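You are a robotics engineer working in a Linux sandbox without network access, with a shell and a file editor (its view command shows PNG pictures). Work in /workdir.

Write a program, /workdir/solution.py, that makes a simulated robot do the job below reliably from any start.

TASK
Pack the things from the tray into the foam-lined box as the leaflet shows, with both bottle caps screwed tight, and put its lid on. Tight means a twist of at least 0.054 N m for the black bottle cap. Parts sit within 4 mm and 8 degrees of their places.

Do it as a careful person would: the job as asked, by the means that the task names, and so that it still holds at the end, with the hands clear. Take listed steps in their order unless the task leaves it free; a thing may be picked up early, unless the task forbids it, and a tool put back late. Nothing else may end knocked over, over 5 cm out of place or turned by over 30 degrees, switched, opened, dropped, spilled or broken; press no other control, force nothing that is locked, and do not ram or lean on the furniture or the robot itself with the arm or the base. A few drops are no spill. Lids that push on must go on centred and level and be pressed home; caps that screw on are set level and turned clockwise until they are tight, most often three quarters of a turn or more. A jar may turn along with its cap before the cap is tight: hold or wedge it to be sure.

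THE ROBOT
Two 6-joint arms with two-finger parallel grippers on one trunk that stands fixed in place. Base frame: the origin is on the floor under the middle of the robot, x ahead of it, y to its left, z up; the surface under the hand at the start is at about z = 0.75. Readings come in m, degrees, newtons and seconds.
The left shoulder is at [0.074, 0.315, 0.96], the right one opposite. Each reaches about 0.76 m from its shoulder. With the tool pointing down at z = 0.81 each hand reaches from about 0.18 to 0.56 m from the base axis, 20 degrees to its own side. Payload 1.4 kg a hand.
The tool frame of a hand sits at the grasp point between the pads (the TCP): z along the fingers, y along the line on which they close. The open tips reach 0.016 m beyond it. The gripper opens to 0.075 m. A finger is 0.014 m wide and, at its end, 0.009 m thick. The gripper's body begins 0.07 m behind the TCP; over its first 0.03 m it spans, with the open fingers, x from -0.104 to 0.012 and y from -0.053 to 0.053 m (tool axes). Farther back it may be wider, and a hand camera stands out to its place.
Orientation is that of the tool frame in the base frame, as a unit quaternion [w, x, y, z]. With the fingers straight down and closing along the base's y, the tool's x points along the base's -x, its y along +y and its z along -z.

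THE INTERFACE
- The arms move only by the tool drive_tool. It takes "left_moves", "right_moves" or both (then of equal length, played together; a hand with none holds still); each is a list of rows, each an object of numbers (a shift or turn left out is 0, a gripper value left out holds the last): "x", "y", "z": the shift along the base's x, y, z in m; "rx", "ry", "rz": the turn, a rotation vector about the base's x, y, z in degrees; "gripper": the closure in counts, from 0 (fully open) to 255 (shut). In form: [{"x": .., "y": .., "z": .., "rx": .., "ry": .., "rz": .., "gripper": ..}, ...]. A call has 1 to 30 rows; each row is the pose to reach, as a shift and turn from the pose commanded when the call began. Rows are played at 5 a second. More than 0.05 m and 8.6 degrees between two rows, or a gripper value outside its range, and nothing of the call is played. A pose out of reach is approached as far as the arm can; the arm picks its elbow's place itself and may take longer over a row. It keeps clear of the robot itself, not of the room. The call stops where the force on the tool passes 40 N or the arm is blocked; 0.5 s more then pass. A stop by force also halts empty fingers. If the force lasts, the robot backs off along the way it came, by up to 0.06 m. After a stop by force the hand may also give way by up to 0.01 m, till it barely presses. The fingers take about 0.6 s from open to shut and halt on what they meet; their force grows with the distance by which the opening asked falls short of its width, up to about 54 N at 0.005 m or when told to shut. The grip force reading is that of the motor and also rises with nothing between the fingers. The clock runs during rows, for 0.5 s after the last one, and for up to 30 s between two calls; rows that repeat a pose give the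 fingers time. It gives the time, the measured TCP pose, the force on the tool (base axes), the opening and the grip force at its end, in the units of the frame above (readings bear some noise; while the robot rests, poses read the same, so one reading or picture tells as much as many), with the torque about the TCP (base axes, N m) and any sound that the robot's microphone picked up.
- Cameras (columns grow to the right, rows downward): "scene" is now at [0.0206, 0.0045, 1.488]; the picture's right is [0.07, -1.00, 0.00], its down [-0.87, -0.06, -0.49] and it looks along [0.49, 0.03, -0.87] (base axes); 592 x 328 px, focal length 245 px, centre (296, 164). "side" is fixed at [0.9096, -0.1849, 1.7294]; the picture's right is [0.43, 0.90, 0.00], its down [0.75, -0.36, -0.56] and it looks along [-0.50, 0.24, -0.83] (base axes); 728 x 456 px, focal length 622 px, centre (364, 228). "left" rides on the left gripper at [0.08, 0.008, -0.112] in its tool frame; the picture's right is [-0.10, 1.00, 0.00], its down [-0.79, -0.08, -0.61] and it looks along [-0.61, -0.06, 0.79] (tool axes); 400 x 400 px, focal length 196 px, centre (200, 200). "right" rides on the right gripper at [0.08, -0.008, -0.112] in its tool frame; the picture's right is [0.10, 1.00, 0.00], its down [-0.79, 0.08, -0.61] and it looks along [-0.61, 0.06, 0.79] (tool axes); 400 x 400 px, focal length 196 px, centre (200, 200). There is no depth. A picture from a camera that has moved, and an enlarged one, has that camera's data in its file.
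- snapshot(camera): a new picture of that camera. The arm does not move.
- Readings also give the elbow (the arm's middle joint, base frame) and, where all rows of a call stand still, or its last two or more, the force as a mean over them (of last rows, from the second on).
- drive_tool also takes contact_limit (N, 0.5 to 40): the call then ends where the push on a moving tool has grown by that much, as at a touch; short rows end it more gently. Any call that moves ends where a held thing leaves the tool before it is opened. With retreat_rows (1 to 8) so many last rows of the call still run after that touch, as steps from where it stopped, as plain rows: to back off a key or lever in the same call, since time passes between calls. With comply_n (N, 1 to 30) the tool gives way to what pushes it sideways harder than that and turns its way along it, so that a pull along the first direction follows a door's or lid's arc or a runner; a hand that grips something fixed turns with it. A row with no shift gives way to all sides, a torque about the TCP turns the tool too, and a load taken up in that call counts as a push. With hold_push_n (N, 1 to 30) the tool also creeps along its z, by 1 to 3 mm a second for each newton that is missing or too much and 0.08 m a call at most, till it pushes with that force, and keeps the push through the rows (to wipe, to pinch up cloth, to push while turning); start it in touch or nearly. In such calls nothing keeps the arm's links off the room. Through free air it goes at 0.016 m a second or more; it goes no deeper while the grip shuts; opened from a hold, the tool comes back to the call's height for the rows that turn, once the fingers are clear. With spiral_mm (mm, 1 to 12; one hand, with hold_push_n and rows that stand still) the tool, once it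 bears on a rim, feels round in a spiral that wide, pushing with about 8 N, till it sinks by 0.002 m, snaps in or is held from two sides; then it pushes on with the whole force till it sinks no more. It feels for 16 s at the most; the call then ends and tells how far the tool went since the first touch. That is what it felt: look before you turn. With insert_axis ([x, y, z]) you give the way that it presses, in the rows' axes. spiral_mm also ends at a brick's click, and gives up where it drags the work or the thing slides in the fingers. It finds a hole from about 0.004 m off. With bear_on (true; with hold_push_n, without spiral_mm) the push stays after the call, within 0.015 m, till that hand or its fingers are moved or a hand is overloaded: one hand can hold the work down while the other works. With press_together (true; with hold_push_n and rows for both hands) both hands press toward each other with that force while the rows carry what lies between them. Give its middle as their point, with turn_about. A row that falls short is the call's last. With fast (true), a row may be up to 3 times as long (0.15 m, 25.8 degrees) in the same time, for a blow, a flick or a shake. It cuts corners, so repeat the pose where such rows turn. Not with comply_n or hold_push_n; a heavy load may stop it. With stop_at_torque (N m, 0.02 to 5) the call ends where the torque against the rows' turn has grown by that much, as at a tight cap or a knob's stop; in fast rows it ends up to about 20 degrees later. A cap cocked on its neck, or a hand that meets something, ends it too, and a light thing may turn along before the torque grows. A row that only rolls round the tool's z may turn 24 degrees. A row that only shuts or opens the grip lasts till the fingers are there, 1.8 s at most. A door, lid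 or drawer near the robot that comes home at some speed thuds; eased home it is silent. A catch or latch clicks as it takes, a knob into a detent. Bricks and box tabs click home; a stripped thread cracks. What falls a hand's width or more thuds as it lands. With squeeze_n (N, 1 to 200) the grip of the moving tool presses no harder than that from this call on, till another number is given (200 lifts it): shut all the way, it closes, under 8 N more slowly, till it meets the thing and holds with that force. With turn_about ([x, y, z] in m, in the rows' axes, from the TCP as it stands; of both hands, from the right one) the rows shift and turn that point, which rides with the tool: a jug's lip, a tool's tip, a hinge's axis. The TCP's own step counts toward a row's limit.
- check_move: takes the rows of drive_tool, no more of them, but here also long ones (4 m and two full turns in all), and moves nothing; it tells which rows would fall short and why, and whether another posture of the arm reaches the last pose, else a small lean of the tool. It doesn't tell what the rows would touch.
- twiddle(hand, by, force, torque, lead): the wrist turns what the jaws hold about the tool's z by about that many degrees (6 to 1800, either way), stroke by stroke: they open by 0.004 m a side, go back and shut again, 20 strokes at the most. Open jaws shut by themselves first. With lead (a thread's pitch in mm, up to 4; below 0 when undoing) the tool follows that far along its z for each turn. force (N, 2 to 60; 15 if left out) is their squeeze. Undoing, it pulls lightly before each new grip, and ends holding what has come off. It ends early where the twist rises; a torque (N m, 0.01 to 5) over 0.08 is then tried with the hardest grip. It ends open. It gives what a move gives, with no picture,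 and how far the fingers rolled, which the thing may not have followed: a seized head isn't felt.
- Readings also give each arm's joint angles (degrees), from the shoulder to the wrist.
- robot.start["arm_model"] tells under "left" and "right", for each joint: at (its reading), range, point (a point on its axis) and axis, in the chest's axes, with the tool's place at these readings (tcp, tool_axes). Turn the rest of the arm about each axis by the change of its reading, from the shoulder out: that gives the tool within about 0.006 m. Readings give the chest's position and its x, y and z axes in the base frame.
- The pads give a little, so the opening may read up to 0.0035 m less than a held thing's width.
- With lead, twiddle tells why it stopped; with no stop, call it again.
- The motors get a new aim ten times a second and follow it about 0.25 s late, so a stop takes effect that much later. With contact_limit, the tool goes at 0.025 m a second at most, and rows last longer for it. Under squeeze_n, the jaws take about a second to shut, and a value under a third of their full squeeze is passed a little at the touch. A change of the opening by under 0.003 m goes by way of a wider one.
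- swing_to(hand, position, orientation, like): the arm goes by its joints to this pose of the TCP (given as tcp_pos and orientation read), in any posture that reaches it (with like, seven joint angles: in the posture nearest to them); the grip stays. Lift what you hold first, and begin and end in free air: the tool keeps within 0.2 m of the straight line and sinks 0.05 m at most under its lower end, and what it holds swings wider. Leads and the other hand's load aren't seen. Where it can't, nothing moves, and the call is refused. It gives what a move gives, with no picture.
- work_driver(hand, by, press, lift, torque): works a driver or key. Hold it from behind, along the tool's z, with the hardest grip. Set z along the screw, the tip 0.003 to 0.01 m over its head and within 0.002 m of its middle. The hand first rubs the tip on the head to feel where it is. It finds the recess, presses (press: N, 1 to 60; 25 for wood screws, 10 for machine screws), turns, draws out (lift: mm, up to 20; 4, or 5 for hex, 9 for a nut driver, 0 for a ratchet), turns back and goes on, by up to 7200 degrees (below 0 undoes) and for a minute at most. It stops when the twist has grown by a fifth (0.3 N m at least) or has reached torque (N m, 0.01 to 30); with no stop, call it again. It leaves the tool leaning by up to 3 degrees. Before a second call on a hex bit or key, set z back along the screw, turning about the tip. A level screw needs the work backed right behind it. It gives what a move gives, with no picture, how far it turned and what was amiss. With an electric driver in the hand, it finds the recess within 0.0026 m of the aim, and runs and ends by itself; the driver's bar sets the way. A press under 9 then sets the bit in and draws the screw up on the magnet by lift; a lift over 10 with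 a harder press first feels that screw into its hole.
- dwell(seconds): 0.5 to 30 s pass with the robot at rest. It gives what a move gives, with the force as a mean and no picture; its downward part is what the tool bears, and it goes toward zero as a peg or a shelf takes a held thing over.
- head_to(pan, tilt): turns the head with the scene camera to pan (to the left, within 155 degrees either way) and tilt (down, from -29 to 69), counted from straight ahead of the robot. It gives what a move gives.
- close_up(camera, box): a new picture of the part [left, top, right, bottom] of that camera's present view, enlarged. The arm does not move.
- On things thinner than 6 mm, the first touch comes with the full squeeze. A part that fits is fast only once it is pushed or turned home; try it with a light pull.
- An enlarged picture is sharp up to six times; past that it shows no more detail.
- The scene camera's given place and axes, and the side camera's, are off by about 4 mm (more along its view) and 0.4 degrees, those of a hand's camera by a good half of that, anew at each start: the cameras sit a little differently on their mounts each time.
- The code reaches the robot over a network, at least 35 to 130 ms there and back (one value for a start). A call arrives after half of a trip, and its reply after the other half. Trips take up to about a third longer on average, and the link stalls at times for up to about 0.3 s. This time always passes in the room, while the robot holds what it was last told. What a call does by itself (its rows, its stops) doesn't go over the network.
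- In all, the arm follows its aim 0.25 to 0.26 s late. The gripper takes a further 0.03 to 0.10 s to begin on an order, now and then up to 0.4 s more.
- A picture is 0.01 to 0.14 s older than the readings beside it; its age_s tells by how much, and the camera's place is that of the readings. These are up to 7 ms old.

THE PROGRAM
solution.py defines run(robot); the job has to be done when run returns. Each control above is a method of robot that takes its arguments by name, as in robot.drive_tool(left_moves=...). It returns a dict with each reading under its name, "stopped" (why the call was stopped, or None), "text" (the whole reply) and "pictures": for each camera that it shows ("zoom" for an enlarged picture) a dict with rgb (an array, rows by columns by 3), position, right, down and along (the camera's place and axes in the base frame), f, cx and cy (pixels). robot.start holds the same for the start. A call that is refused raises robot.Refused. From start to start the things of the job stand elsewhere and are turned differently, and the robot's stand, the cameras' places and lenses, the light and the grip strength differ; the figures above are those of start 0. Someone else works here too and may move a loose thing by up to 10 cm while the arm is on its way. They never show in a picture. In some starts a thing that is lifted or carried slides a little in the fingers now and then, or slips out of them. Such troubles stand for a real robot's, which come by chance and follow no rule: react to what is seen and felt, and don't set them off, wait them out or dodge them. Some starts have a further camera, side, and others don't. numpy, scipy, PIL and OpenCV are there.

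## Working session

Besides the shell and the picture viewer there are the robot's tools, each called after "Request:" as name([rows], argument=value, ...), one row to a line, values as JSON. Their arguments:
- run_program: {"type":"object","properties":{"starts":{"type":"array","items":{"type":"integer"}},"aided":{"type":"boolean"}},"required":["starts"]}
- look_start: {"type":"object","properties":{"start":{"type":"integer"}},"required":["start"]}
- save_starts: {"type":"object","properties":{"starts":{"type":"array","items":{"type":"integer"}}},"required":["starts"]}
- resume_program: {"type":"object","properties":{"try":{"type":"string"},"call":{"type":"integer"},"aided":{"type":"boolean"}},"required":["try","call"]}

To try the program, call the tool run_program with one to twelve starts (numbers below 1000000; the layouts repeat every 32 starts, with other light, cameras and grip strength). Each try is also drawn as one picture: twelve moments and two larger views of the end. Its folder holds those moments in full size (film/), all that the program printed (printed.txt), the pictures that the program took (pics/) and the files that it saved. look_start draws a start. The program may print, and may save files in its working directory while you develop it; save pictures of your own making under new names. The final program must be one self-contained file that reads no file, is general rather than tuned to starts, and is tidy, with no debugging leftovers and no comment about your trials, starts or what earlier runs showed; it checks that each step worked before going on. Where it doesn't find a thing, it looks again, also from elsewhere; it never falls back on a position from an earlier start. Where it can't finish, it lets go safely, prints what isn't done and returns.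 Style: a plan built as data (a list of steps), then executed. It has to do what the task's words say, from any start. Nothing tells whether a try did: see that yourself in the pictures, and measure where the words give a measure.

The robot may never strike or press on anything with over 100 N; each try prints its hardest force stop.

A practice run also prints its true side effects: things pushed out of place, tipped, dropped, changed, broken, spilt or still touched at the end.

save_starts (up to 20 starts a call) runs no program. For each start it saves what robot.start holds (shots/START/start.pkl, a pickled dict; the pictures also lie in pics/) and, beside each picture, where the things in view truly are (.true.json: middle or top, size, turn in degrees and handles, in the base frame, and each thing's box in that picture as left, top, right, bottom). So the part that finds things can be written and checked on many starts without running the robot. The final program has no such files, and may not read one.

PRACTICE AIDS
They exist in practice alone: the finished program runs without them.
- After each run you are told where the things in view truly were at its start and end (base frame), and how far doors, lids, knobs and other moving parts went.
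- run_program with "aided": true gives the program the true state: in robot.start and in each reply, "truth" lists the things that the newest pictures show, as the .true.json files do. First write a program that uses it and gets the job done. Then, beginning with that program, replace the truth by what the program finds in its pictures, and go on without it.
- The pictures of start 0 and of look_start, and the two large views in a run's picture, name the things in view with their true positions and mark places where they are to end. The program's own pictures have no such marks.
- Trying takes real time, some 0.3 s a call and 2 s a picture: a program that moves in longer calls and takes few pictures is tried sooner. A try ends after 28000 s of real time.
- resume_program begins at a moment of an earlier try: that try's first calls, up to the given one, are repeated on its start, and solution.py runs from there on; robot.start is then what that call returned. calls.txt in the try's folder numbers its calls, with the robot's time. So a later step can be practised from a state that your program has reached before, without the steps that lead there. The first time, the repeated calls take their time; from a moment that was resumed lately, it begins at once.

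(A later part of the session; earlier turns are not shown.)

Request:
run_program(starts=[220,221,222,223,224,225,226,227,228,229,230,231])

```text
start 220: the program ran to its end; ended at 1417 s after 835 calls; force stops 0; side effects: none; picture: runs/040_start220/film.png
truly, at the start (base frame, m): foam-lined travel box middle [0.414, 0.05, 0.795], turned -88.0 degrees; brown bath oil bottle middle [0.39, 0.481, 0.785], turned 80.0 degrees; teal mouthwash bottle middle [0.395, 0.346, 0.785], turned -12.0 degrees; blue travel battery middle [0.623, 0.435, 0.787], turned -90.0 degrees; blue travel battery middle [0.623, 0.295, 0.787], turned -90.0 degrees; pink soap carton middle [0.346, 0.472, 0.782], turned 93.0 degrees; black travel adaptor middle [0.615, 0.573, 0.781], turned 99.0 degrees; white mat heater middle [0.719, 0.292, 0.786], turned 49.0 degrees; orange cube charger middle [0.345, 0.306, 0.782], turned -90.0 degrees; white cable reel middle [0.559, 0.27, 0.784], turned -90.0 degrees; red cable reel middle [0.578, 0.385, 0.784], turned -36.0 degrees; white shower gel tube middle [0.532, 0.394, 0.792], turned -96.0 degrees; green hand cream tube middle [0.535, 0.481, 0.792], turned 137.0 degrees; yellow plaster carton middle [0.447, 0.399, 0.779], turned 130.0 degrees; purple cotton bud carton middle [0.452, 0.342, 0.79], turned 73.0 degrees; beige thread carton middle [0.504, 0.291, 0.777], turned -179.0 degrees
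truly, at the end (base frame, m): foam-lined travel box middle [0.415, 0.05, 0.795], turned -88.0 degrees; brown bath oil bottle middle [0.36, 0.066, 0.791], turned -88.0 degrees; teal mouthwash bottle middle [0.36, 0.03, 0.791], turned -85.0 degrees; blue travel battery middle [0.478, -0.027, 0.793], turned 92.0 degrees; blue travel battery middle [0.474, 0.129, 0.793], turned -88.0 degrees; pink soap carton middle [0.475, 0.051, 0.788], turned 92.0 degrees; black travel adaptor middle [0.417, 0.149, 0.791], turned 92.0 degrees; white mat heater middle [0.419, 0.083, 0.796], turned -88.0 degrees; orange cube charger middle [0.419, 0.034, 0.788], turned -89.0 degrees; white cable reel middle [0.421, -0.008, 0.79], turned -89.0 degrees; red cable reel middle [0.423, -0.057, 0.79], turned -89.0 degrees; white shower gel tube middle [0.358, 0.107, 0.798], turned -88.0 degrees; green hand cream tube middle [0.361, -0.007, 0.798], turned -88.0 degrees; yellow plaster carton middle [0.357, 0.153, 0.785], turned 92.0 degrees; purple cotton bud carton middle [0.362, -0.041, 0.796], turned -88.0 degrees; beige thread carton middle [0.363, -0.072, 0.783], turned -89.0 degrees
The box is packed and closed.

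start 221: the program ran to its end; ended at 1770 s after 1065 calls; force stops 0; side effects: none; picture: runs/040_start221/film.png
truly, at the start (base frame, m): foam-lined travel box middle [0.441, -0.084, 0.795], turned 95.0 degrees; brown bath oil bottle middle [0.442, 0.191, 0.785], turned -65.0 degrees; teal mouthwash bottle middle [0.495, 0.183, 0.785], turned 149.0 degrees; blue travel battery middle [0.623, 0.335, 0.787], turned -90.0 degrees; blue travel battery middle [0.692, 0.148, 0.783], turned 96.0 degrees; pink soap carton middle [0.514, 0.365, 0.782], turned -142.0 degrees; black travel adaptor middle [0.621, 0.488, 0.781], turned -159.0 degrees; white mat heater middle [0.559, 0.265, 0.79], turned -90.0 degrees; orange cube charger middle [0.641, 0.136, 0.782], turned -15.0 degrees; white cable reel middle [0.705, 0.242, 0.78], turned -112.0 degrees; red cable reel middle [0.608, 0.242, 0.784], turned -166.0 degrees; white shower gel tube middle [0.543, 0.133, 0.792], turned -11.0 degrees; green hand cream tube middle [0.575, 0.365, 0.792], turned -59.0 degrees; yellow plaster carton middle [0.448, 0.354, 0.779], turned 133.0 degrees; purple cotton bud carton middle [0.473, 0.138, 0.79], turned 73.0 degrees; beige thread carton middle [0.5, 0.24, 0.777], turned 103.0 degrees
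truly, at the end (base frame, m): foam-lined travel box middle [0.441, -0.084, 0.795], turned 95.0 degrees; brown bath oil bottle middle [0.497, -0.098, 0.791], turned -83.0 degrees; teal mouthwash bottle middle [0.494, -0.062, 0.791], turned -81.0 degrees; blue travel battery middle [0.386, -0.167, 0.793], turned -85.0 degrees; blue travel battery middle [0.374, -0.012, 0.793], turned -86.0 degrees; pink soap carton middle [0.38, -0.089, 0.788], turned 95.0 degrees; black travel adaptor middle [0.443, -0.182, 0.791], turned 95.0 degrees; white mat heater middle [0.439, -0.117, 0.796], turned -85.0 degrees; orange cube charger middle [0.435, -0.07, 0.788], turned 95.0 degrees; white cable reel middle [0.431, -0.027, 0.79], turned -86.0 degrees; red cable reel middle [0.427, 0.023, 0.79], turned -86.0 degrees; white shower gel tube middle [0.499, -0.137, 0.798], turned -85.0 degrees; green hand cream tube middle [0.491, -0.023, 0.798], turned -85.0 degrees; yellow plaster carton middle [0.505, -0.183, 0.785], turned -85.0 degrees; purple cotton bud carton middle [0.489, 0.011, 0.796], turned 95.0 degrees; beige thread carton middle [0.485, 0.04, 0.783], turned 95.0 degrees
The box is packed and closed.

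start 222: the program ran to its end; ended at 2093 s after 867 calls; force stops 0; side effects: none; picture: runs/040_start222/film.png
truly, at the start (base frame, m): foam-lined travel box middle [0.458, -0.047, 0.795], turned -92.0 degrees; brown bath oil bottle middle [0.525, 0.238, 0.785], turned -177.0 degrees; teal mouthwash bottle middle [0.614, 0.205, 0.785], turned 126.0 degrees; blue travel battery middle [0.673, 0.335, 0.787], turned -90.0 degrees; blue travel battery middle [0.759, 0.284, 0.783], turned 123.0 degrees; pink soap carton middle [0.535, 0.35, 0.782], turned -133.0 degrees; black travel adaptor middle [0.609, 0.36, 0.785], turned -90.0 degrees; white mat heater middle [0.609, 0.265, 0.79], turned -90.0 degrees; orange cube charger middle [0.475, 0.393, 0.782], turned -99.0 degrees; white cable reel middle [0.77, 0.17, 0.78], turned -1.0 degrees; red cable reel middle [0.399, 0.4, 0.784], turned 5.0 degrees; white shower gel tube middle [0.462, 0.186, 0.792], turned -64.0 degrees; green hand cream tube middle [0.396, 0.289, 0.792], turned -59.0 degrees; yellow plaster carton middle [0.4, 0.219, 0.779], turned -84.0 degrees; purple cotton bud carton middle [0.523, 0.148, 0.79], turned 117.0 degrees; beige thread carton middle [0.449, 0.321, 0.777], turned 82.0 degrees
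truly, at the end (base frame, m): foam-lined travel box middle [0.457, -0.047, 0.795], turned -92.0 degrees; brown bath oil bottle middle [0.403, -0.028, 0.791], turned 88.0 degrees; teal mouthwash bottle middle [0.402, -0.065, 0.791], turned 89.0 degrees; blue travel battery middle [0.687, 0.344, 0.77], turned -89.0 degrees; blue travel battery middle [0.521, 0.029, 0.793], turned 88.0 degrees; pink soap carton middle [0.519, -0.049, 0.788], turned -91.0 degrees; black travel adaptor middle [0.609, 0.36, 0.785], turned -90.0 degrees; white mat heater middle [0.609, 0.265, 0.79], turned -90.0 degrees; orange cube charger middle [0.475, 0.393, 0.782], turned -99.0 degrees; white cable reel middle [0.77, 0.17, 0.78], turned -1.0 degrees; red cable reel middle [0.399, 0.4, 0.784], turned 5.0 degrees; white shower gel tube middle [0.462, 0.186, 0.792], turned -64.0 degrees; green hand cream tube middle [0.396, 0.289, 0.792], turned -59.0 degrees; yellow plaster carton middle [0.519, 0.255, 0.779], turned -90.0 degrees; purple cotton bud carton middle [0.459, 0.255, 0.79], turned 165.0 degrees; beige thread carton middle [0.449, 0.321, 0.777], turned 82.0 degrees
Trouble in "screw on the brown bottle's cap": the cap is not where it was
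Trouble in "pack the soap and the batteries": the battery has slipped out of the fingers
Trouble in "pack the soap and the batteries": the fingers did not get round the battery
Trouble in "pack the soap and the batteries": no way was found to pack the right battery
Trouble in "pack the soap and the batteries": no way was found to pack the right battery
Trouble in "pack the soap and the batteries": no way was found to pack the right battery
Trouble in "pack the soap and the batteries": no way was found to pack the right battery
Trouble in "pack the soap and the batteries": no way was found to pack the right battery
Trouble in "pack the soap and the batteries": no way was found to pack the right battery
Trouble in "pack the soap and the batteries": no way was found to pack the right battery
Not done: pack the soap and the batteries; pack the plugs; pack the reels; pack the tubes; pack the cartons; check the box and put the lid on; take the hands away

start 223: the program ran to its end; ended at 1588 s after 935 calls; force stops 0; side effects: none; picture: runs/040_start223/film.png
truly, at the start (base frame, m): foam-lined travel box middle [0.37, -0.114, 0.795], turned -89.0 degrees; brown bath oil bottle middle [0.52, 0.085, 0.785], turned 76.0 degrees; teal mouthwash bottle middle [0.374, 0.337, 0.785], turned 117.0 degrees; blue travel battery middle [0.502, 0.41, 0.783], turned -161.0 degrees; blue travel battery middle [0.573, 0.145, 0.787], turned -90.0 degrees; pink soap carton middle [0.44, 0.228, 0.782], turned -5.0 degrees; black travel adaptor middle [0.509, 0.31, 0.785], turned -90.0 degrees; white mat heater middle [0.509, 0.215, 0.79], turned -90.0 degrees; orange cube charger middle [0.445, 0.18, 0.782], turned -90.0 degrees; white cable reel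 middle [0.517, 0.139, 0.784], turned -139.0 degrees; red cable reel middle [0.445, 0.315, 0.784], turned -90.0 degrees; white shower gel tube middle [0.294, 0.246, 0.792], turned -154.0 degrees; green hand cream tube middle [0.295, 0.184, 0.792], turned 145.0 degrees; yellow plaster carton middle [0.424, 0.128, 0.779], turned 52.0 degrees; purple cotton bud carton middle [0.456, 0.082, 0.79], turned 72.0 degrees; beige thread carton middle [0.319, 0.105, 0.777], turned 0.0 degrees
truly, at the end (base frame, m): foam-lined travel box middle [0.371, -0.114, 0.795], turned -89.0 degrees; brown bath oil bottle middle [0.316, -0.098, 0.791], turned 93.0 degrees; teal mouthwash bottle middle [0.316, -0.133, 0.791], turned 95.0 degrees; blue travel battery middle [0.43, -0.036, 0.793], turned 91.0 degrees; blue travel battery middle [0.434, -0.19, 0.793], turned -89.0 degrees; pink soap carton middle [0.431, -0.113, 0.788], turned 91.0 degrees; black travel adaptor middle [0.373, -0.015, 0.791], turned 91.0 degrees; white mat heater middle [0.375, -0.082, 0.796], turned -89.0 degrees; orange cube charger middle [0.376, -0.129, 0.788], turned -88.0 degrees; white cable reel middle [0.376, -0.172, 0.79], turned 90.0 degrees; red cable reel middle [0.378, -0.221, 0.79], turned 91.0 degrees; white shower gel tube middle [0.314, -0.058, 0.798], turned 92.0 degrees; green hand cream tube middle [0.316, -0.172, 0.798], turned -89.0 degrees; yellow plaster carton middle [0.314, -0.01, 0.785], turned 91.0 degrees; purple cotton bud carton middle [0.317, -0.205, 0.796], turned 91.0 degrees; beige thread carton middle [0.317, -0.233, 0.783], turned 91.0 degrees
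Trouble in "pack the bottles": the left arm was stopped: stopped in row 8 (left hand): the held thing left the tool; the commanded pose is now the measured one
The box is packed and closed.

start 224: the program ran to its end; ended at 1354 s after 782 calls; force stops 0; side effects: none; picture: runs/040_start224/film.png
truly, at the start (base frame, m): foam-lined travel box middle [0.38, 0.036, 0.795], turned -90.0 degrees; brown bath oil bottle middle [0.295, 0.238, 0.785], turned 89.0 degrees; teal mouthwash bottle middle [0.342, 0.413, 0.785], turned 140.0 degrees; blue travel battery middle [0.573, 0.435, 0.787], turned -90.0 degrees; blue travel battery middle [0.573, 0.295, 0.787], turned -90.0 degrees; pink soap carton middle [0.524, 0.235, 0.782], turned -162.0 degrees; black travel adaptor middle [0.499, 0.549, 0.781], turned 159.0 degrees; white mat heater middle [0.652, 0.357, 0.786], turned -157.0 degrees; orange cube charger middle [0.445, 0.33, 0.782], turned -90.0 degrees; white cable reel middle [0.505, 0.36, 0.784], turned -24.0 degrees; red cable reel middle [0.401, 0.465, 0.784], turned -5.0 degrees; white shower gel tube middle [0.354, 0.253, 0.792], turned -157.0 degrees; green hand cream tube middle [0.531, 0.311, 0.792], turned -69.0 degrees; yellow plaster carton middle [0.33, 0.315, 0.779], turned -179.0 degrees; purple cotton bud carton middle [0.489, 0.447, 0.79], turned -107.0 degrees; beige thread carton middle [0.392, 0.378, 0.777], turned -1.0 degrees
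truly, at the end (base frame, m): foam-lined travel box middle [0.38, 0.036, 0.795], turned -90.0 degrees; brown bath oil bottle middle [0.326, 0.054, 0.791], turned -90.0 degrees; teal mouthwash bottle middle [0.325, 0.018, 0.791], turned 92.0 degrees; blue travel battery middle [0.441, 0.112, 0.793], turned 90.0 degrees; blue travel battery middle [0.44, -0.041, 0.793], turned -90.0 degrees; pink soap carton middle [0.442, 0.036, 0.788], turned 90.0 degrees; black travel adaptor middle [0.385, 0.135, 0.791], turned 90.0 degrees; white mat heater middle [0.385, 0.07, 0.796], turned 90.0 degrees; orange cube charger middle [0.385, 0.021, 0.788], turned -90.0 degrees; white cable reel middle [0.385, -0.022, 0.79], turned -91.0 degrees; red cable reel middle [0.384, -0.072, 0.79], turned -90.0 degrees; white shower gel tube middle [0.326, 0.094, 0.798], turned 89.0 degrees; green hand cream tube middle [0.324, -0.019, 0.798], turned 89.0 degrees; yellow plaster carton middle [0.326, 0.141, 0.785], turned 90.0 degrees; purple cotton bud carton middle [0.325, -0.054, 0.796], turned 90.0 degrees; beige thread carton middle [0.325, -0.083, 0.783], turned -90.0 degrees
The box is packed and closed.

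start 225: the program ran to its end; ended at 1442 s after 856 calls; force stops 0; side effects: none; picture: runs/040_start225/film.png
truly, at the start (base frame, m): foam-lined travel box middle [0.374, -0.053, 0.795], turned -84.0 degrees; brown bath oil bottle middle [0.545, 0.211, 0.785], turned -87.0 degrees; teal mouthwash bottle middle [0.485, 0.357, 0.785], turned -119.0 degrees; blue travel battery middle [0.519, 0.492, 0.783], turned 7.0 degrees; blue travel battery middle [0.533, 0.15, 0.787], turned -171.0 degrees; pink soap carton middle [0.451, 0.318, 0.782], turned 176.0 degrees; black travel adaptor middle [0.57, 0.374, 0.785], turned 20.0 degrees; white mat heater middle [0.493, 0.24, 0.79], turned -81.0 degrees; orange cube charger middle [0.558, 0.306, 0.782], turned -44.0 degrees; white cable reel middle [0.66, 0.195, 0.78], turned 118.0 degrees; red cable reel middle [0.437, 0.383, 0.784], turned 127.0 degrees; white shower gel tube middle [0.428, 0.268, 0.792], turned -119.0 degrees; green hand cream tube middle [0.35, 0.359, 0.792], turned -116.0 degrees; yellow plaster carton middle [0.553, 0.255, 0.779], turned 172.0 degrees; purple cotton bud carton middle [0.361, 0.229, 0.79], turned 170.0 degrees; beige thread carton middle [0.375, 0.135, 0.777], turned -36.0 degrees
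truly, at the end (base frame, m): foam-lined travel box middle [0.375, -0.053, 0.795], turned -84.0 degrees; brown bath oil bottle middle [0.319, -0.042, 0.791], turned -84.0 degrees; teal mouthwash bottle middle [0.322, -0.077, 0.791], turned -85.0 degrees; blue travel battery middle [0.428, 0.029, 0.793], turned -84.0 degrees; blue travel battery middle [0.444, -0.124, 0.793], turned 95.0 degrees; pink soap carton middle [0.435, -0.048, 0.788], turned -85.0 degrees; black travel adaptor middle [0.37, 0.045, 0.791], turned -84.0 degrees; white mat heater middle [0.377, -0.021, 0.796], turned 96.0 degrees; orange cube charger middle [0.381, -0.068, 0.788], turned -84.0 degrees; white cable reel middle [0.385, -0.111, 0.79], turned -85.0 degrees; red cable reel middle [0.39, -0.159, 0.79], turned 96.0 degrees; white shower gel tube middle [0.314, -0.002, 0.798], turned 96.0 degrees; green hand cream tube middle [0.325, -0.115, 0.798], turned 96.0 degrees; yellow plaster carton middle [0.309, 0.046, 0.785], turned 96.0 degrees; purple cotton bud carton middle [0.329, -0.149, 0.796], turned 95.0 degrees; beige thread carton middle [0.331, -0.178, 0.783], turned 95.0 degrees
Trouble in "pack the soap and the batteries": the battery has slipped out of the fingers
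The box is packed and closed.

start 226: the program ran to its end; ended at 2462 s after 1452 calls; force stops 0; side effects: none; picture: runs/040_start226/film.png
truly, at the start (base frame, m): foam-lined travel box middle [0.477, -0.111, 0.795], turned -89.0 degrees; brown bath oil bottle middle [0.528, 0.228, 0.785], turned -78.0 degrees; teal mouthwash bottle middle [0.41, 0.132, 0.785], turned -36.0 degrees; blue travel battery middle [0.673, 0.285, 0.787], turned -90.0 degrees; blue travel battery middle [0.658, 0.123, 0.787], turned -108.0 degrees; pink soap carton middle [0.41, 0.346, 0.782], turned 169.0 degrees; black travel adaptor middle [0.609, 0.31, 0.785], turned -90.0 degrees; white mat heater middle [0.766, 0.169, 0.786], turned -51.0 degrees; orange cube charger middle [0.553, 0.153, 0.782], turned 10.0 degrees; white cable reel middle [0.609, 0.12, 0.784], turned -90.0 degrees; red cable reel middle [0.563, 0.341, 0.784], turned 0.0 degrees; white shower gel tube middle [0.539, 0.297, 0.792], turned 16.0 degrees; green hand cream tube middle [0.599, 0.234, 0.792], turned 66.0 degrees; yellow plaster carton middle [0.488, 0.174, 0.779], turned -121.0 degrees; purple cotton bud carton middle [0.545, 0.115, 0.79], turned -90.0 degrees; beige thread carton middle [0.481, 0.248, 0.777], turned -90.0 degrees
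truly, at the end (base frame, m): foam-lined travel box middle [0.477, -0.111, 0.795], turned -89.0 degrees; brown bath oil bottle middle [0.422, -0.095, 0.791], turned -86.0 degrees; teal mouthwash bottle middle [0.423, -0.13, 0.791], turned -89.0 degrees; blue travel battery middle [0.537, -0.032, 0.793], turned -89.0 degrees; blue travel battery middle [0.54, -0.187, 0.793], turned -88.0 degrees; pink soap carton middle [0.538, -0.11, 0.788], turned 91.0 degrees; black travel adaptor middle [0.48, -0.013, 0.791], turned -90.0 degrees; white mat heater middle [0.481, -0.077, 0.796], turned -89.0 degrees; orange cube charger middle [0.482, -0.126, 0.788], turned 90.0 degrees; white cable reel middle [0.484, -0.17, 0.79], turned -88.0 degrees; red cable reel middle [0.484, -0.219, 0.79], turned -88.0 degrees; white shower gel tube middle [0.421, -0.054, 0.798], turned -89.0 degrees; green hand cream tube middle [0.424, -0.168, 0.798], turned 80.0 degrees; yellow plaster carton middle [0.42, -0.007, 0.785], turned -88.0 degrees; purple cotton bud carton middle [0.425, -0.201, 0.796], turned -89.0 degrees; beige thread carton middle [0.425, -0.232, 0.783], turned -179.0 degrees
Trouble in "find the parts": not found: white tube
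The box is packed and closed.

start 227: the program ran to its end; ended at 1685 s after 1077 calls; force stops 0; side effects: none; picture: runs/040_start227/film.png
truly, at the start (base frame, m): foam-lined travel box middle [0.433, -0.152, 0.795], turned -90.0 degrees; brown bath oil bottle middle [0.413, 0.141, 0.785], turned 171.0 degrees; teal mouthwash bottle middle [0.626, 0.155, 0.785], turned -15.0 degrees; blue travel battery middle [0.623, 0.235, 0.787], turned -90.0 degrees; blue travel battery middle [0.695, 0.138, 0.783], turned -79.0 degrees; pink soap carton middle [0.466, 0.131, 0.782], turned -30.0 degrees; black travel adaptor middle [0.558, 0.394, 0.781], turned 164.0 degrees; white mat heater middle [0.572, 0.141, 0.79], turned -82.0 degrees; orange cube charger middle [0.62, 0.107, 0.782], turned 68.0 degrees; white cable reel middle [0.53, 0.054, 0.784], turned 149.0 degrees; red cable reel middle [0.564, 0.217, 0.784], turned 48.0 degrees; white shower gel tube middle [0.47, 0.083, 0.792], turned -64.0 degrees; green hand cream tube middle [0.638, 0.032, 0.792], turned 149.0 degrees; yellow plaster carton middle [0.348, 0.141, 0.779], turned 60.0 degrees; purple cotton bud carton middle [0.447, 0.178, 0.79], turned 87.0 degrees; beige thread carton middle [0.41, 0.213, 0.777], turned -162.0 degrees
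truly, at the end (base frame, m): foam-lined travel box middle [0.433, -0.152, 0.795], turned -90.0 degrees; brown bath oil bottle middle [0.378, -0.134, 0.791], turned 94.0 degrees; teal mouthwash bottle middle [0.378, -0.171, 0.791], turned -86.0 degrees; blue travel battery middle [0.494, -0.074, 0.793], turned -90.0 degrees; blue travel battery middle [0.495, -0.229, 0.793], turned 90.0 degrees; pink soap carton middle [0.494, -0.153, 0.788], turned 90.0 degrees; black travel adaptor middle [0.439, -0.054, 0.791], turned 90.0 degrees; white mat heater middle [0.438, -0.119, 0.796], turned -91.0 degrees; orange cube charger middle [0.438, -0.168, 0.788], turned -90.0 degrees; white cable reel middle [0.438, -0.211, 0.79], turned 90.0 degrees; red cable reel middle [0.438, -0.26, 0.79], turned 90.0 degrees; white shower gel tube middle [0.378, -0.095, 0.798], turned -89.0 degrees; green hand cream tube middle [0.378, -0.208, 0.798], turned -90.0 degrees; yellow plaster carton middle [0.378, -0.047, 0.785], turned -90.0 degrees; purple cotton bud carton middle [0.377, -0.242, 0.796], turned 90.0 degrees; beige thread carton middle [0.378, -0.271, 0.783], turned -90.0 degrees
The box is packed and closed.

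start 228: the program ran to its end; ended at 1538 s after 971 calls; force stops 0; side effects: none; picture: runs/040_start228/film.png
truly, at the start (base frame, m): foam-lined travel box middle [0.404, -0.108, 0.795], turned -89.0 degrees; brown bath oil bottle middle [0.404, 0.183, 0.785], turned 94.0 degrees; teal mouthwash bottle middle [0.367, 0.248, 0.785], turned -90.0 degrees; blue travel battery middle [0.623, 0.285, 0.787], turned -90.0 degrees; blue travel battery middle [0.704, 0.18, 0.783], turned -76.0 degrees; pink soap carton middle [0.491, 0.099, 0.782], turned 149.0 degrees; black travel adaptor middle [0.545, 0.289, 0.785], turned -121.0 degrees; white mat heater middle [0.609, 0.185, 0.79], turned 105.0 degrees; orange cube charger middle [0.453, 0.145, 0.782], turned 1.0 degrees; white cable reel middle [0.559, 0.12, 0.784], turned -90.0 degrees; red cable reel middle [0.386, 0.094, 0.784], turned 61.0 degrees; white shower gel tube middle [0.434, 0.097, 0.792], turned 52.0 degrees; green hand cream tube middle [0.444, 0.299, 0.792], turned 124.0 degrees; yellow plaster carton middle [0.367, 0.182, 0.779], turned -90.0 degrees; purple cotton bud carton middle [0.544, 0.211, 0.79], turned -145.0 degrees; beige thread carton middle [0.431, 0.248, 0.777], turned -90.0 degrees
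truly, at the end (base frame, m): foam-lined travel box middle [0.404, -0.108, 0.795], turned -89.0 degrees; brown bath oil bottle middle [0.349, -0.09, 0.791], turned -88.0 degrees; teal mouthwash bottle middle [0.349, -0.127, 0.791], turned 90.0 degrees; blue travel battery middle [0.465, -0.031, 0.793], turned -89.0 degrees; blue travel battery middle [0.465, -0.184, 0.793], turned -89.0 degrees; pink soap carton middle [0.466, -0.107, 0.788], turned 91.0 degrees; black travel adaptor middle [0.408, -0.009, 0.791], turned 91.0 degrees; white mat heater middle [0.408, -0.074, 0.796], turned -89.0 degrees; orange cube charger middle [0.408, -0.123, 0.788], turned 91.0 degrees; white cable reel middle [0.41, -0.167, 0.79], turned -89.0 degrees; white shower gel tube middle [0.348, -0.05, 0.798], turned -90.0 degrees; green hand cream tube middle [0.349, -0.165, 0.798], turned 90.0 degrees; yellow plaster carton middle [0.347, -0.003, 0.785], turned -89.0 degrees; purple cotton bud carton middle [0.351, -0.199, 0.796], turned -89.0 degrees; beige thread carton middle [0.35, -0.228, 0.783], turned -89.0 degrees; travel box lid middle [0.404, -0.108, 0.838], turned -90.0 degrees
The box is packed and closed.

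start 229: the program ran to its end; ended at 2521 s after 1158 calls; force stops 0; side effects: none; picture: runs/040_start229/film.png
truly, at the start (base frame, m): foam-lined travel box middle [0.493, -0.15, 0.795], turned -95.0 degrees; brown bath oil bottle middle [0.479, 0.133, 0.785], turned -91.0 degrees; teal mouthwash bottle middle [0.549, 0.215, 0.785], turned -5.0 degrees; blue travel battery middle [0.672, 0.233, 0.787], turned -91.0 degrees; blue travel battery middle [0.67, 0.093, 0.787], turned -91.0 degrees; pink soap carton middle [0.601, 0.142, 0.782], turned -84.0 degrees; black travel adaptor middle [0.598, 0.217, 0.785], turned 102.0 degrees; white mat heater middle [0.787, 0.105, 0.786], turned 162.0 degrees; orange cube charger middle [0.434, 0.167, 0.782], turned 87.0 degrees; white cable reel middle [0.6, 0.037, 0.784], turned -19.0 degrees; red cable reel middle [0.498, 0.284, 0.784], turned -123.0 degrees; white shower gel tube middle [0.45, 0.263, 0.792], turned -104.0 degrees; green hand cream tube middle [0.593, 0.08, 0.792], turned -177.0 degrees; yellow plaster carton middle [0.41, 0.121, 0.779], turned -11.0 degrees; purple cotton bud carton middle [0.438, 0.211, 0.79], turned 63.0 degrees; beige thread carton middle [0.537, 0.067, 0.777], turned -157.0 degrees
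truly, at the end (base frame, m): foam-lined travel box middle [0.494, -0.15, 0.795], turned -95.0 degrees; brown bath oil bottle middle [0.441, -0.128, 0.791], turned -94.0 degrees; teal mouthwash bottle middle [0.437, -0.164, 0.791], turned 86.0 degrees; blue travel battery middle [0.562, -0.078, 0.793], turned 85.0 degrees; blue travel battery middle [0.548, -0.232, 0.793], turned 85.0 degrees; pink soap carton middle [0.554, -0.155, 0.788], turned -95.0 degrees; black travel adaptor middle [0.507, -0.053, 0.791], turned 85.0 degrees; white mat heater middle [0.787, 0.105, 0.786], turned 162.0 degrees; orange cube charger middle [0.497, -0.166, 0.788], turned 85.0 degrees; white cable reel middle [0.605, 0.038, 0.784], turned -19.0 degrees; red cable reel middle [0.502, 0.284, 0.784], turned -121.0 degrees; white shower gel tube middle [0.453, 0.262, 0.792], turned -103.0 degrees; green hand cream tube middle [0.598, 0.081, 0.792], turned -177.0 degrees; yellow plaster carton middle [0.416, 0.121, 0.779], turned -11.0 degrees; purple cotton bud carton middle [0.442, 0.21, 0.79], turned 63.0 degrees; beige thread carton middle [0.541, 0.067, 0.777], turned -158.0 degrees
Trouble in "screw on the teal bottle's cap": the fingers missed the cap
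Trouble in "pack the plugs": no way was found to pack the heater
Trouble in "pack the plugs": no way was found to pack the heater
Trouble in "pack the plugs": no way was found to pack the heater
Trouble in "pack the plugs": no way was found to pack the heater
Trouble in "pack the plugs": no way was found to pack the heater
Trouble in "pack the plugs": no way was found to pack the heater
Trouble in "pack the plugs": no way was found to pack the heater
Trouble in "pack the plugs": no way was found to pack the heater
Trouble in "pack the plugs": no way was found to pack the heater
Not done: pack the plugs; pack the reels; pack the tubes; pack the cartons; check the box and put the lid on; take the hands away

start 230: the program ran to its end; ended at 1493 s after 891 calls; force stops 0; side effects: none; picture: runs/040_start230/film.png
truly, at the start (base frame, m): foam-lined travel box middle [0.359, -0.034, 0.795], turned -104.0 degrees; brown bath oil bottle middle [0.332, 0.335, 0.785], turned -121.0 degrees; teal mouthwash bottle middle [0.517, 0.222, 0.785], turned -138.0 degrees; blue travel battery middle [0.511, 0.511, 0.761], turned -178.0 degrees; blue travel battery middle [0.573, 0.245, 0.787], turned -90.0 degrees; pink soap carton middle [0.557, 0.387, 0.782], turned 170.0 degrees; black travel adaptor middle [0.509, 0.41, 0.785], turned -90.0 degrees; white mat heater middle [0.509, 0.315, 0.79], turned -90.0 degrees; orange cube charger middle [0.448, 0.246, 0.782], turned 3.0 degrees; white cable reel middle [0.698, 0.254, 0.78], turned -129.0 degrees; red cable reel middle [0.327, 0.437, 0.784], turned 153.0 degrees; white shower gel tube middle [0.425, 0.351, 0.792], turned 10.0 degrees; green hand cream tube middle [0.575, 0.343, 0.792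], turned 25.0 degrees; yellow plaster carton middle [0.4, 0.297, 0.779], turned 80.0 degrees; purple cotton bud carton middle [0.376, 0.408, 0.79], turned -142.0 degrees; beige thread carton middle [0.446, 0.207, 0.777], turned 88.0 degrees
truly, at the end (base frame, m): foam-lined travel box middle [0.359, -0.034, 0.795], turned -104.0 degrees; brown bath oil bottle middle [0.31, -0.003, 0.791], turned 75.0 degrees; teal mouthwash bottle middle [0.301, -0.037, 0.791], turned 79.0 degrees; blue travel battery middle [0.399, -0.125, 0.793], turned -105.0 degrees; blue travel battery middle [0.437, 0.025, 0.793], turned 76.0 degrees; pink soap carton middle [0.419, -0.048, 0.788], turned 76.0 degrees; black travel adaptor middle [0.389, 0.06, 0.791], turned 76.0 degrees; white mat heater middle [0.372, -0.002, 0.796], turned -104.0 degrees; orange cube charger middle [0.36, -0.05, 0.788], turned -104.0 degrees; white cable reel middle [0.35, -0.091, 0.79], turned 75.0 degrees; red cable reel middle [0.337, -0.138, 0.79], turned 76.0 degrees; white shower gel tube middle [0.321, 0.036, 0.798], turned 77.0 degrees; green hand cream tube middle [0.292, -0.074, 0.798], turned -103.0 degrees; yellow plaster carton middle [0.332, 0.082, 0.785], turned 76.0 degrees; purple cotton bud carton middle [0.284, -0.107, 0.796], turned 75.0 degrees; beige thread carton middle [0.277, -0.136, 0.783], turned 73.0 degrees
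The box is packed and closed.

start 231: the program ran to its end; ended at 1326 s after 818 calls; force stops 0; side effects: none; picture: runs/040_start231/film.png
truly, at the start (base frame, m): foam-lined travel box middle [0.413, -0.06, 0.795], turned -84.0 degrees; brown bath oil bottle middle [0.348, 0.232, 0.785], turned -157.0 degrees; teal mouthwash bottle middle [0.443, 0.21, 0.785], turned -14.0 degrees; blue travel battery middle [0.618, 0.433, 0.783], turned -5.0 degrees; blue travel battery middle [0.623, 0.195, 0.787], turned -90.0 degrees; pink soap carton middle [0.513, 0.279, 0.782], turned 138.0 degrees; black travel adaptor middle [0.587, 0.334, 0.785], turned -8.0 degrees; white mat heater middle [0.71, 0.29, 0.786], turned -68.0 degrees; orange cube charger middle [0.492, 0.214, 0.782], turned 22.0 degrees; white cable reel middle [0.535, 0.166, 0.784], turned 80.0 degrees; red cable reel middle [0.466, 0.341, 0.784], turned 43.0 degrees; white shower gel tube middle [0.538, 0.231, 0.792], turned 106.0 degrees; green hand cream tube middle [0.373, 0.373, 0.792], turned 141.0 degrees; yellow plaster carton middle [0.617, 0.284, 0.779], turned 3.0 degrees; purple cotton bud carton middle [0.575, 0.144, 0.79], turned -18.0 degrees; beige thread carton middle [0.431, 0.298, 0.777], turned -90.0 degrees
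truly, at the end (base frame, m): foam-lined travel box middle [0.413, -0.06, 0.795], turned -84.0 degrees; brown bath oil bottle middle [0.357, -0.048, 0.791], turned 97.0 degrees; teal mouthwash bottle middle [0.361, -0.084, 0.791], turned -81.0 degrees; blue travel battery middle [0.467, 0.023, 0.793], turned -84.0 degrees; blue travel battery middle [0.482, -0.13, 0.793], turned -84.0 degrees; pink soap carton middle [0.474, -0.053, 0.788], turned 96.0 degrees; black travel adaptor middle [0.408, 0.039, 0.791], turned -84.0 degrees; red cable reel middle [0.429, -0.165, 0.79], turned -84.0 degrees; white shower gel tube middle [0.353, -0.007, 0.798], turned 97.0 degrees; green hand cream tube middle [0.364, -0.12, 0.798], turned 98.0 degrees; yellow plaster carton middle [0.347, 0.04, 0.785], turned 96.0 degrees; purple cotton bud carton middle [0.368, -0.154, 0.796], turned -83.0 degrees; beige thread carton middle [0.371, -0.185, 0.783], turned 96.0 degrees; travel box lid middle [0.413, -0.061, 0.838], turned -84.0 degrees; black bottle cap middle [0.357, -0.048, 0.822], turned 119.0 degrees; grey serving tray middle [0.495, 0.265, 0.756], turned -90.0 degrees
The box is packed and closed.
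```

```bash
cd /workdir; cp -r src src_v8; cat src/60_plan.py
```

```text
# ---------------------------------------------------------------- grasps and ways from place to place

LIFT = 0.09         # how far a hand goes straight up from a grasp, and comes straight down
FINGER_GAP = 0.004  # between each open finger and the part
AMPLE_ROOM, LEAST_ROOM = 0.009, 0.002   # between the hand and anything else
TIGHT_ROOM = -0.001  # the same where there is no other way; the hand's model is a little larger than the hand
CARRY_COST = 2.0
HOLDS = {  # the width, depth and height of what the fingers may close on, in mm, if not the whole part
    'teal bottle': (24, 24, 52), 'brown bottle': (24, 24, 52), 'charger': (27, 27, 40), 'heater': (50, 27, 53),
    'adaptor': (60, 30, 46), 'red reel': (38, 18, 54), 'white reel': (38, 18, 54), 'green tube': (30, 18, 54),
    'white tube': (30, 18, 54), 'lid': (44, 14, 18)}
LOW_STYLES = {'cap': [(0, 0, 1.5, 0, 0), (0, 0, -1.5, 0, 0.5)], 'lid': [(0, 0, 5, 0, 0), (0, 0, 2, 0, 0.3)]}


def body_size(kind):
    return np.array(HOLDS[kind]) * MM if kind in HOLDS else SHAPES[kind].size


@dataclass
class Grasps:
    tools: np.ndarray   # poses of the tool in the part's frame
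    widths: np.ndarray
    costs: np.ndarray


@cache
def grasps_for(kind, fine):
    """Ways to hold a part: across each of its axes, from all round, deep or shallow, in the middle or near a corner."""
    shape, size = SHAPES[kind], body_size(kind)
    middle, half, rows = np.array([0, 0, size[Z] / 2]), np.minimum(size, shape.size) / 2, []
    if kind == 'lid':
        middle[Z] = shape.size[Z] - half[Z]
    for axis, sign, angle in itertools.product((X, Y, Z), (-1, 1), np.arange(180, -180, -5 if fine else -15) * DEG):
        if size[axis] > 0.067 or (axis == Z and kind in HOLDS):
            continue
        across = sign * np.eye(3)[axis]
        along = to_pose(np.r_[across * angle, 0, 0, 0])[:3, :3] @ ([0, 0, -1] if axis != Z else [0, -1, 0])
        tool = np.eye(4)
        tool[:3, :3] = np.c_[np.cross(across, along), across, along]
        side = -np.sign(along.round(3))
        main = side * (abs(along) > abs(along).max() - 1e-3) * ([1, 1, 1] if abs(along[Z]) < 0.1 else [0, 0, 1])
        top = side * [0, 0, 1] if abs(along[Z]) > 0.1 else main
        styles = [(top, 16, 10, 0, 0), (top, 16, 6, 0, 0.05), (top, 14, 3, 0, 0.2),
                  (side, 14, 7, 0, 0.3), (side, 8, 3, 0, 1)]
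        if fine:
            styles += [(side, 10, 4, 0, 0.7)] + [(face, *style) for face in np.diag(side) if face.any()
                                                 for style in ((8, 3, 0, 0.8), (14, 4, 4, 0.6), (14, 4, -4, 0.6))]
        for toward, inset, depth, aside, cost in LOW_STYLES.get(kind, styles):
            point = middle + toward * np.maximum(half - inset * MM, 0)
            pose = shift(*point) @ tool @ shift(aside * MM, 0, (depth - 16) * MM)
            edgewise = 0 if axis == Y else 3 if 'tube' in kind else 0.25
            rows.append((pose, size[axis], cost + edgewise + (point[X] / 0.022) ** 2))
    if kind == 'cap':
        rows = [(turn(Z, yaw) @ pose, width, cost) for pose, width, cost in rows for yaw in np.arange(0, 180, 15) * DEG
                if abs(pose[Y, Y]) > 0.9 and pose[Z, Z] < -0.4]
    tools, widths, costs = map(np.array, zip(*rows))
    _, first = np.unique(tools.reshape(-1, 16).round(4), axis=0, return_index=True)
    hand, body = (hand_solids(24), shape.solids[:1]) if kind == 'lid' else (hand_solids(40)[8:], shape.solids)
    first = first[clearance(hand, tools[first], [(np.eye(4), body)]) > 3 * MM]
    return Grasps(tools[first], widths[first], costs[first])


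@cache
def askew_grasps(kind, fine, up):
    """Grasps for a part that no square one reaches: the fingers meet its faces at an angle. Up is one of its axes."""
    square, shape, resting = grasps_for(kind, fine), SHAPES[kind], np.eye(4)
    resting[:3, :3] = Rotation.align_vectors([[0, 0, 1]], [up])[0].as_matrix()
    bases, rows = resting @ square.tools, []
    keep = (bases[:, Z, Z] < -0.3) & (abs(bases[:, Z, Y]) < 0.1) & (square.widths < (0.04 if up[Z] else 0.055))
    bases, size = bases[keep], np.minimum(body_size(kind), shape.size)
    body = np.meshgrid(*(np.linspace(-side / 2, side / 2, int(side / 0.004) + 2) for side in size))
    body = apply(resting @ shift(z=size[Z] / 2), np.stack(body, -1).reshape(-1, 3))
    for twist, tilt in itertools.product((-30, -15, 0, 15, 30), (-40, -30, -20, -10, 0, 10, 20, 30, 40)):
        angle = np.hypot(twist, tilt)
        if not 0 < angle < 43:
            continue
        level = shift(*bases[:, :3, 3].T) @ turn(Z, np.arctan2(-bases[:, 0, 1], bases[:, 1, 1]))
        tools = level @ turn(Z, twist * DEG) @ turn(X, tilt * DEG) @ inverse(level) @ bases
        tools = tools @ shift(z=square.widths[keep] / 2 * np.tan(abs(tilt) * DEG))
        x, y, z = np.moveaxis(apply(inverse(tools), body), -1, 0)
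        between = (x < 0.009) & (x > np.where(z > 0.005, -0.008, -0.05)) & (z < 0.017)
        low, high = np.where(between, y, 1).min(1), np.where(between, y, -1).max(1)
        good = (0.01 < high - low) & (high - low < WIDEST - 0.012)
        rows.append((inverse(resting) @ tools[good] @ shift(y=(low + high)[good] / 2),
                     np.ceil((high - low)[good] / 0.004 + 0.5) * 0.004, square.costs[keep][good] + (angle / 25) ** 2))
    return Grasps(*map(np.concatenate, zip(*rows)))


def open_hand(width):
    return hand_solids(round(min(width + 2 * FINGER_GAP, WIDEST) / MM), round(FINGER_GAP / MM) + 1)


def flatness(sights):
    """By how much an error in height shows as an error sideways, along these lines up to a camera."""
    return np.hypot(sights[..., X], sights[..., Y]) / np.maximum(sights[..., Z], 0.025)


def reach_costs(arm, tools):
    """What it costs to work at these tool poses, by their slant and reach alone; infinite where it can't be done."""
    slant = np.arccos(np.clip(-tools[..., 2, 2], -1, 1))
    camera_up = tools[..., 2, 0] > 0
    costs = np.full(slant.shape, np.inf)
    upright = (abs(tools[..., 2, 1]) < 0.72) & (slant < np.where(camera_up, 46, 76) * DEG)
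    leeway = np.minimum(arm.model.leeway(tools[upright]), arm.model.leeway(shift(z=0.03) @ tools[upright]))
    strain = 3 * np.maximum(1 - leeway / (10 * DEG), 0) ** 2 + ((slant / (50 * DEG)) ** 2 * (1 + camera_up))[upright]
    costs[upright] = np.where(leeway > 1.5 * DEG, 0.5 * strain, np.inf)
    return costs


def crowding(room, least):
    """What it costs to work with so little room."""
    costs = 2.5 * np.maximum(1 - room / AMPLE_ROOM, 0) ** 2 + np.maximum(LEAST_ROOM - room, 0) / MM
    return np.where(room > least, costs, np.inf)


def station_costs(arm, pose, grasps, obstacles, least):
    """What it costs to take a part from a pose, or leave it there, with each grasp that has the least room."""
    tools = pose @ grasps.tools
    costs = reach_costs(arm, tools)
    for width in np.unique(grasps.widths):
        index = np.flatnonzero(np.isfinite(costs) & (grasps.widths == width))
        room = np.full(len(index), AMPLE_ROOM)
        for height in (0, 0.012, 0.028, 0.05, LIFT):
            left = room > least
            if left.any():
                raised = arm.above(tools[index[left]], height)
                free = np.minimum(room[left], clearance(open_hand(width), raised, obstacles, AMPLE_ROOM, min(least, 0)))
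                room[left] = np.where(arm.model.leeway(raised) > 1 * DEG, free, least)
        costs[index] += crowding(room, least)
    return costs + arm.shyness(tools)


def rough_costs(arms, shape, poses, grasps, least):
    """The same at many resting places, for each arm and grasp, with nothing in the way but the surface."""
    costs = np.full((len(arms), len(poses), len(grasps.tools)), np.inf, np.float32)
    _, firsts, stances = np.unique(poses[:, Z, :3].round(), axis=0, return_index=True, return_inverse=True)
    for stance, pose in enumerate(poses[firsts]):
        room = np.array([lowest(open_hand(width), tool) for tool, width in zip(pose @ grasps.tools, grasps.widths)])
        near = crowding(room - lowest(shape.solids, pose), least)
        good = np.flatnonzero(np.isfinite(near))
        for some in np.array_split(np.flatnonzero(stances == stance), 10):
            for arm, table in zip(arms, costs):
                table[np.ix_(some, good)] = reach_costs(arm, poses[some, None] @ grasps.tools[good]) + near[good]
    return np.hstack(costs)


@dataclass
class Leg:
    """One carry: an arm takes a part by a grasp and leaves it at its place or, if not final, at a resting place."""
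    arm: Arm
    grasp: np.ndarray
    width: float
    end: np.ndarray
    final: bool
    cost: float


def first_leg(arms, grasps, take, leave, ends, rests, costs_at, direct):
    """The first carry of the cheapest chain of carries that ends at one of the ends.

    Take and leave (for each end) are the costs for each arm and grasp. The resting places come as poses, prices and
    rough costs, and are checked for room, by costs_at, only once a chain uses them.
    """
    carry = CARRY_COST + np.tile(grasps.costs, len(arms))
    if not np.isfinite(take).any() or not np.isfinite(leave).any():
        return None
    stops, checked = np.full((1, len(carry)), np.inf), set()
    if not direct or (take + carry + leave.min(0)).min() > 2.1 * CARRY_COST:
        poses, prices, stops = rests()
        stops = np.vstack([stops + prices[:, None] / 2, np.full(len(carry), np.inf)]).astype(np.float32)
    for _ in range(250):
        levels = [carry + leave.min(0)]  # what is still to pay with a part in hand and so many stops ahead
        totals = [take + levels[0] + (0 if direct else np.inf)]
        while len(levels) < 4 and np.min(totals) > 1.1 * CARRY_COST * (len(levels) + 1):
            levels.append(carry + (stops + (stops + levels[-1]).min(1)[:, None]).min(0))
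            totals.append(take + levels[-1])
        count, first = np.unravel_index(np.argmin(totals), np.shape(totals))
        if not np.isfinite(totals[count][first]):
            return None
        chain, held = [], first
        for level in levels[:count][::-1]:
            chain.append(int((stops[:, held] + (stops + level).min(1)).argmin()))
            held = (stops[chain[-1]] + level).argmin()
        if checked.issuperset(chain):
            arm, index = divmod(first, len(grasps.tools))
            end = poses[chain[0]] if chain else ends[leave[:, first].argmin()]
            return Leg(arms[arm], grasps.tools[index], grasps.widths[index], end, not chain, totals[count][first])
        for k in set(chain) - checked:
            stops[k] = costs_at(poses[k]) + prices[k] / 2
            checked.add(k)
    return None


def postures(shape):
    """The ways in which a part can rest on a flat surface, upright first."""
    return [shift(*-apply(tip, shape.middle)[0, :2], -lowest(shape.solids, tip)) @ tip
            for tip in (np.eye(4), turn(X, np.pi / 2), turn(Y, np.pi / 2))]


def resting_places(shape, surface, half, obstacles, upright):
    """Free poses on a level surface of the given half sizes, and what each costs for being near other things."""
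    xs, ys = (axis.ravel() for axis in np.meshgrid(*(np.linspace(0.012 - side, side - 0.012, 21) for side in half)))
    places = surface @ shift(xs, ys)
    free = clearance([drum(2, 9, 60)], places, obstacles, 0.07)
    kept = []
    for i in np.argsort(-free.round(3) - 0.1 * np.hypot(xs, ys), kind='stable'):
        if free[i] > 0.02 and all(np.hypot(xs[i] - xs[k], ys[i] - ys[k]) > 0.03 for k in kept):
            kept.append(i)
    poses = np.concatenate([(places[kept][:, None] @ turn(Z, np.arange(0, 360 if k else 180, 15) * DEG) @ posture)
                            .reshape(-1, 4, 4) for k, posture in enumerate(postures(shape)[:1 if upright else 3])])
    room = clearance([block(*shape.size[:2] / MM, 0, shape.size[Z] / MM)], poses, obstacles, 0.04)
    good = (abs(apply(inverse(surface) @ poses, shape.corners)[..., :2]) < half).all((1, 2)) & (room > 0.012)
    return poses[good], 1.5 * (1 - room[good] / 0.04) ** 2


def squared(held, kind, share):
    """How a part sits in the tool's frame once the fingers have centred it and turned it some of the way square."""
    axis = abs(held[Y, :3]).argmax()
    across = held[:3, axis] * np.sign(held[Y, axis])
    if kind == 'cap' and axis != Z:
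        across = unit(held[:3, :2] @ held[Y, :2])
    offset = across * (across @ (apply(held, SHAPES[kind].middle)[0] - PADS))
    twist = unit(np.cross(across, [0, 1, 0])) * np.arccos(min(across[Y], 1))
    return shift(*PADS) @ to_pose(np.r_[twist * share, 0, 0, 0]) @ shift(*-PADS - offset) @ held
```

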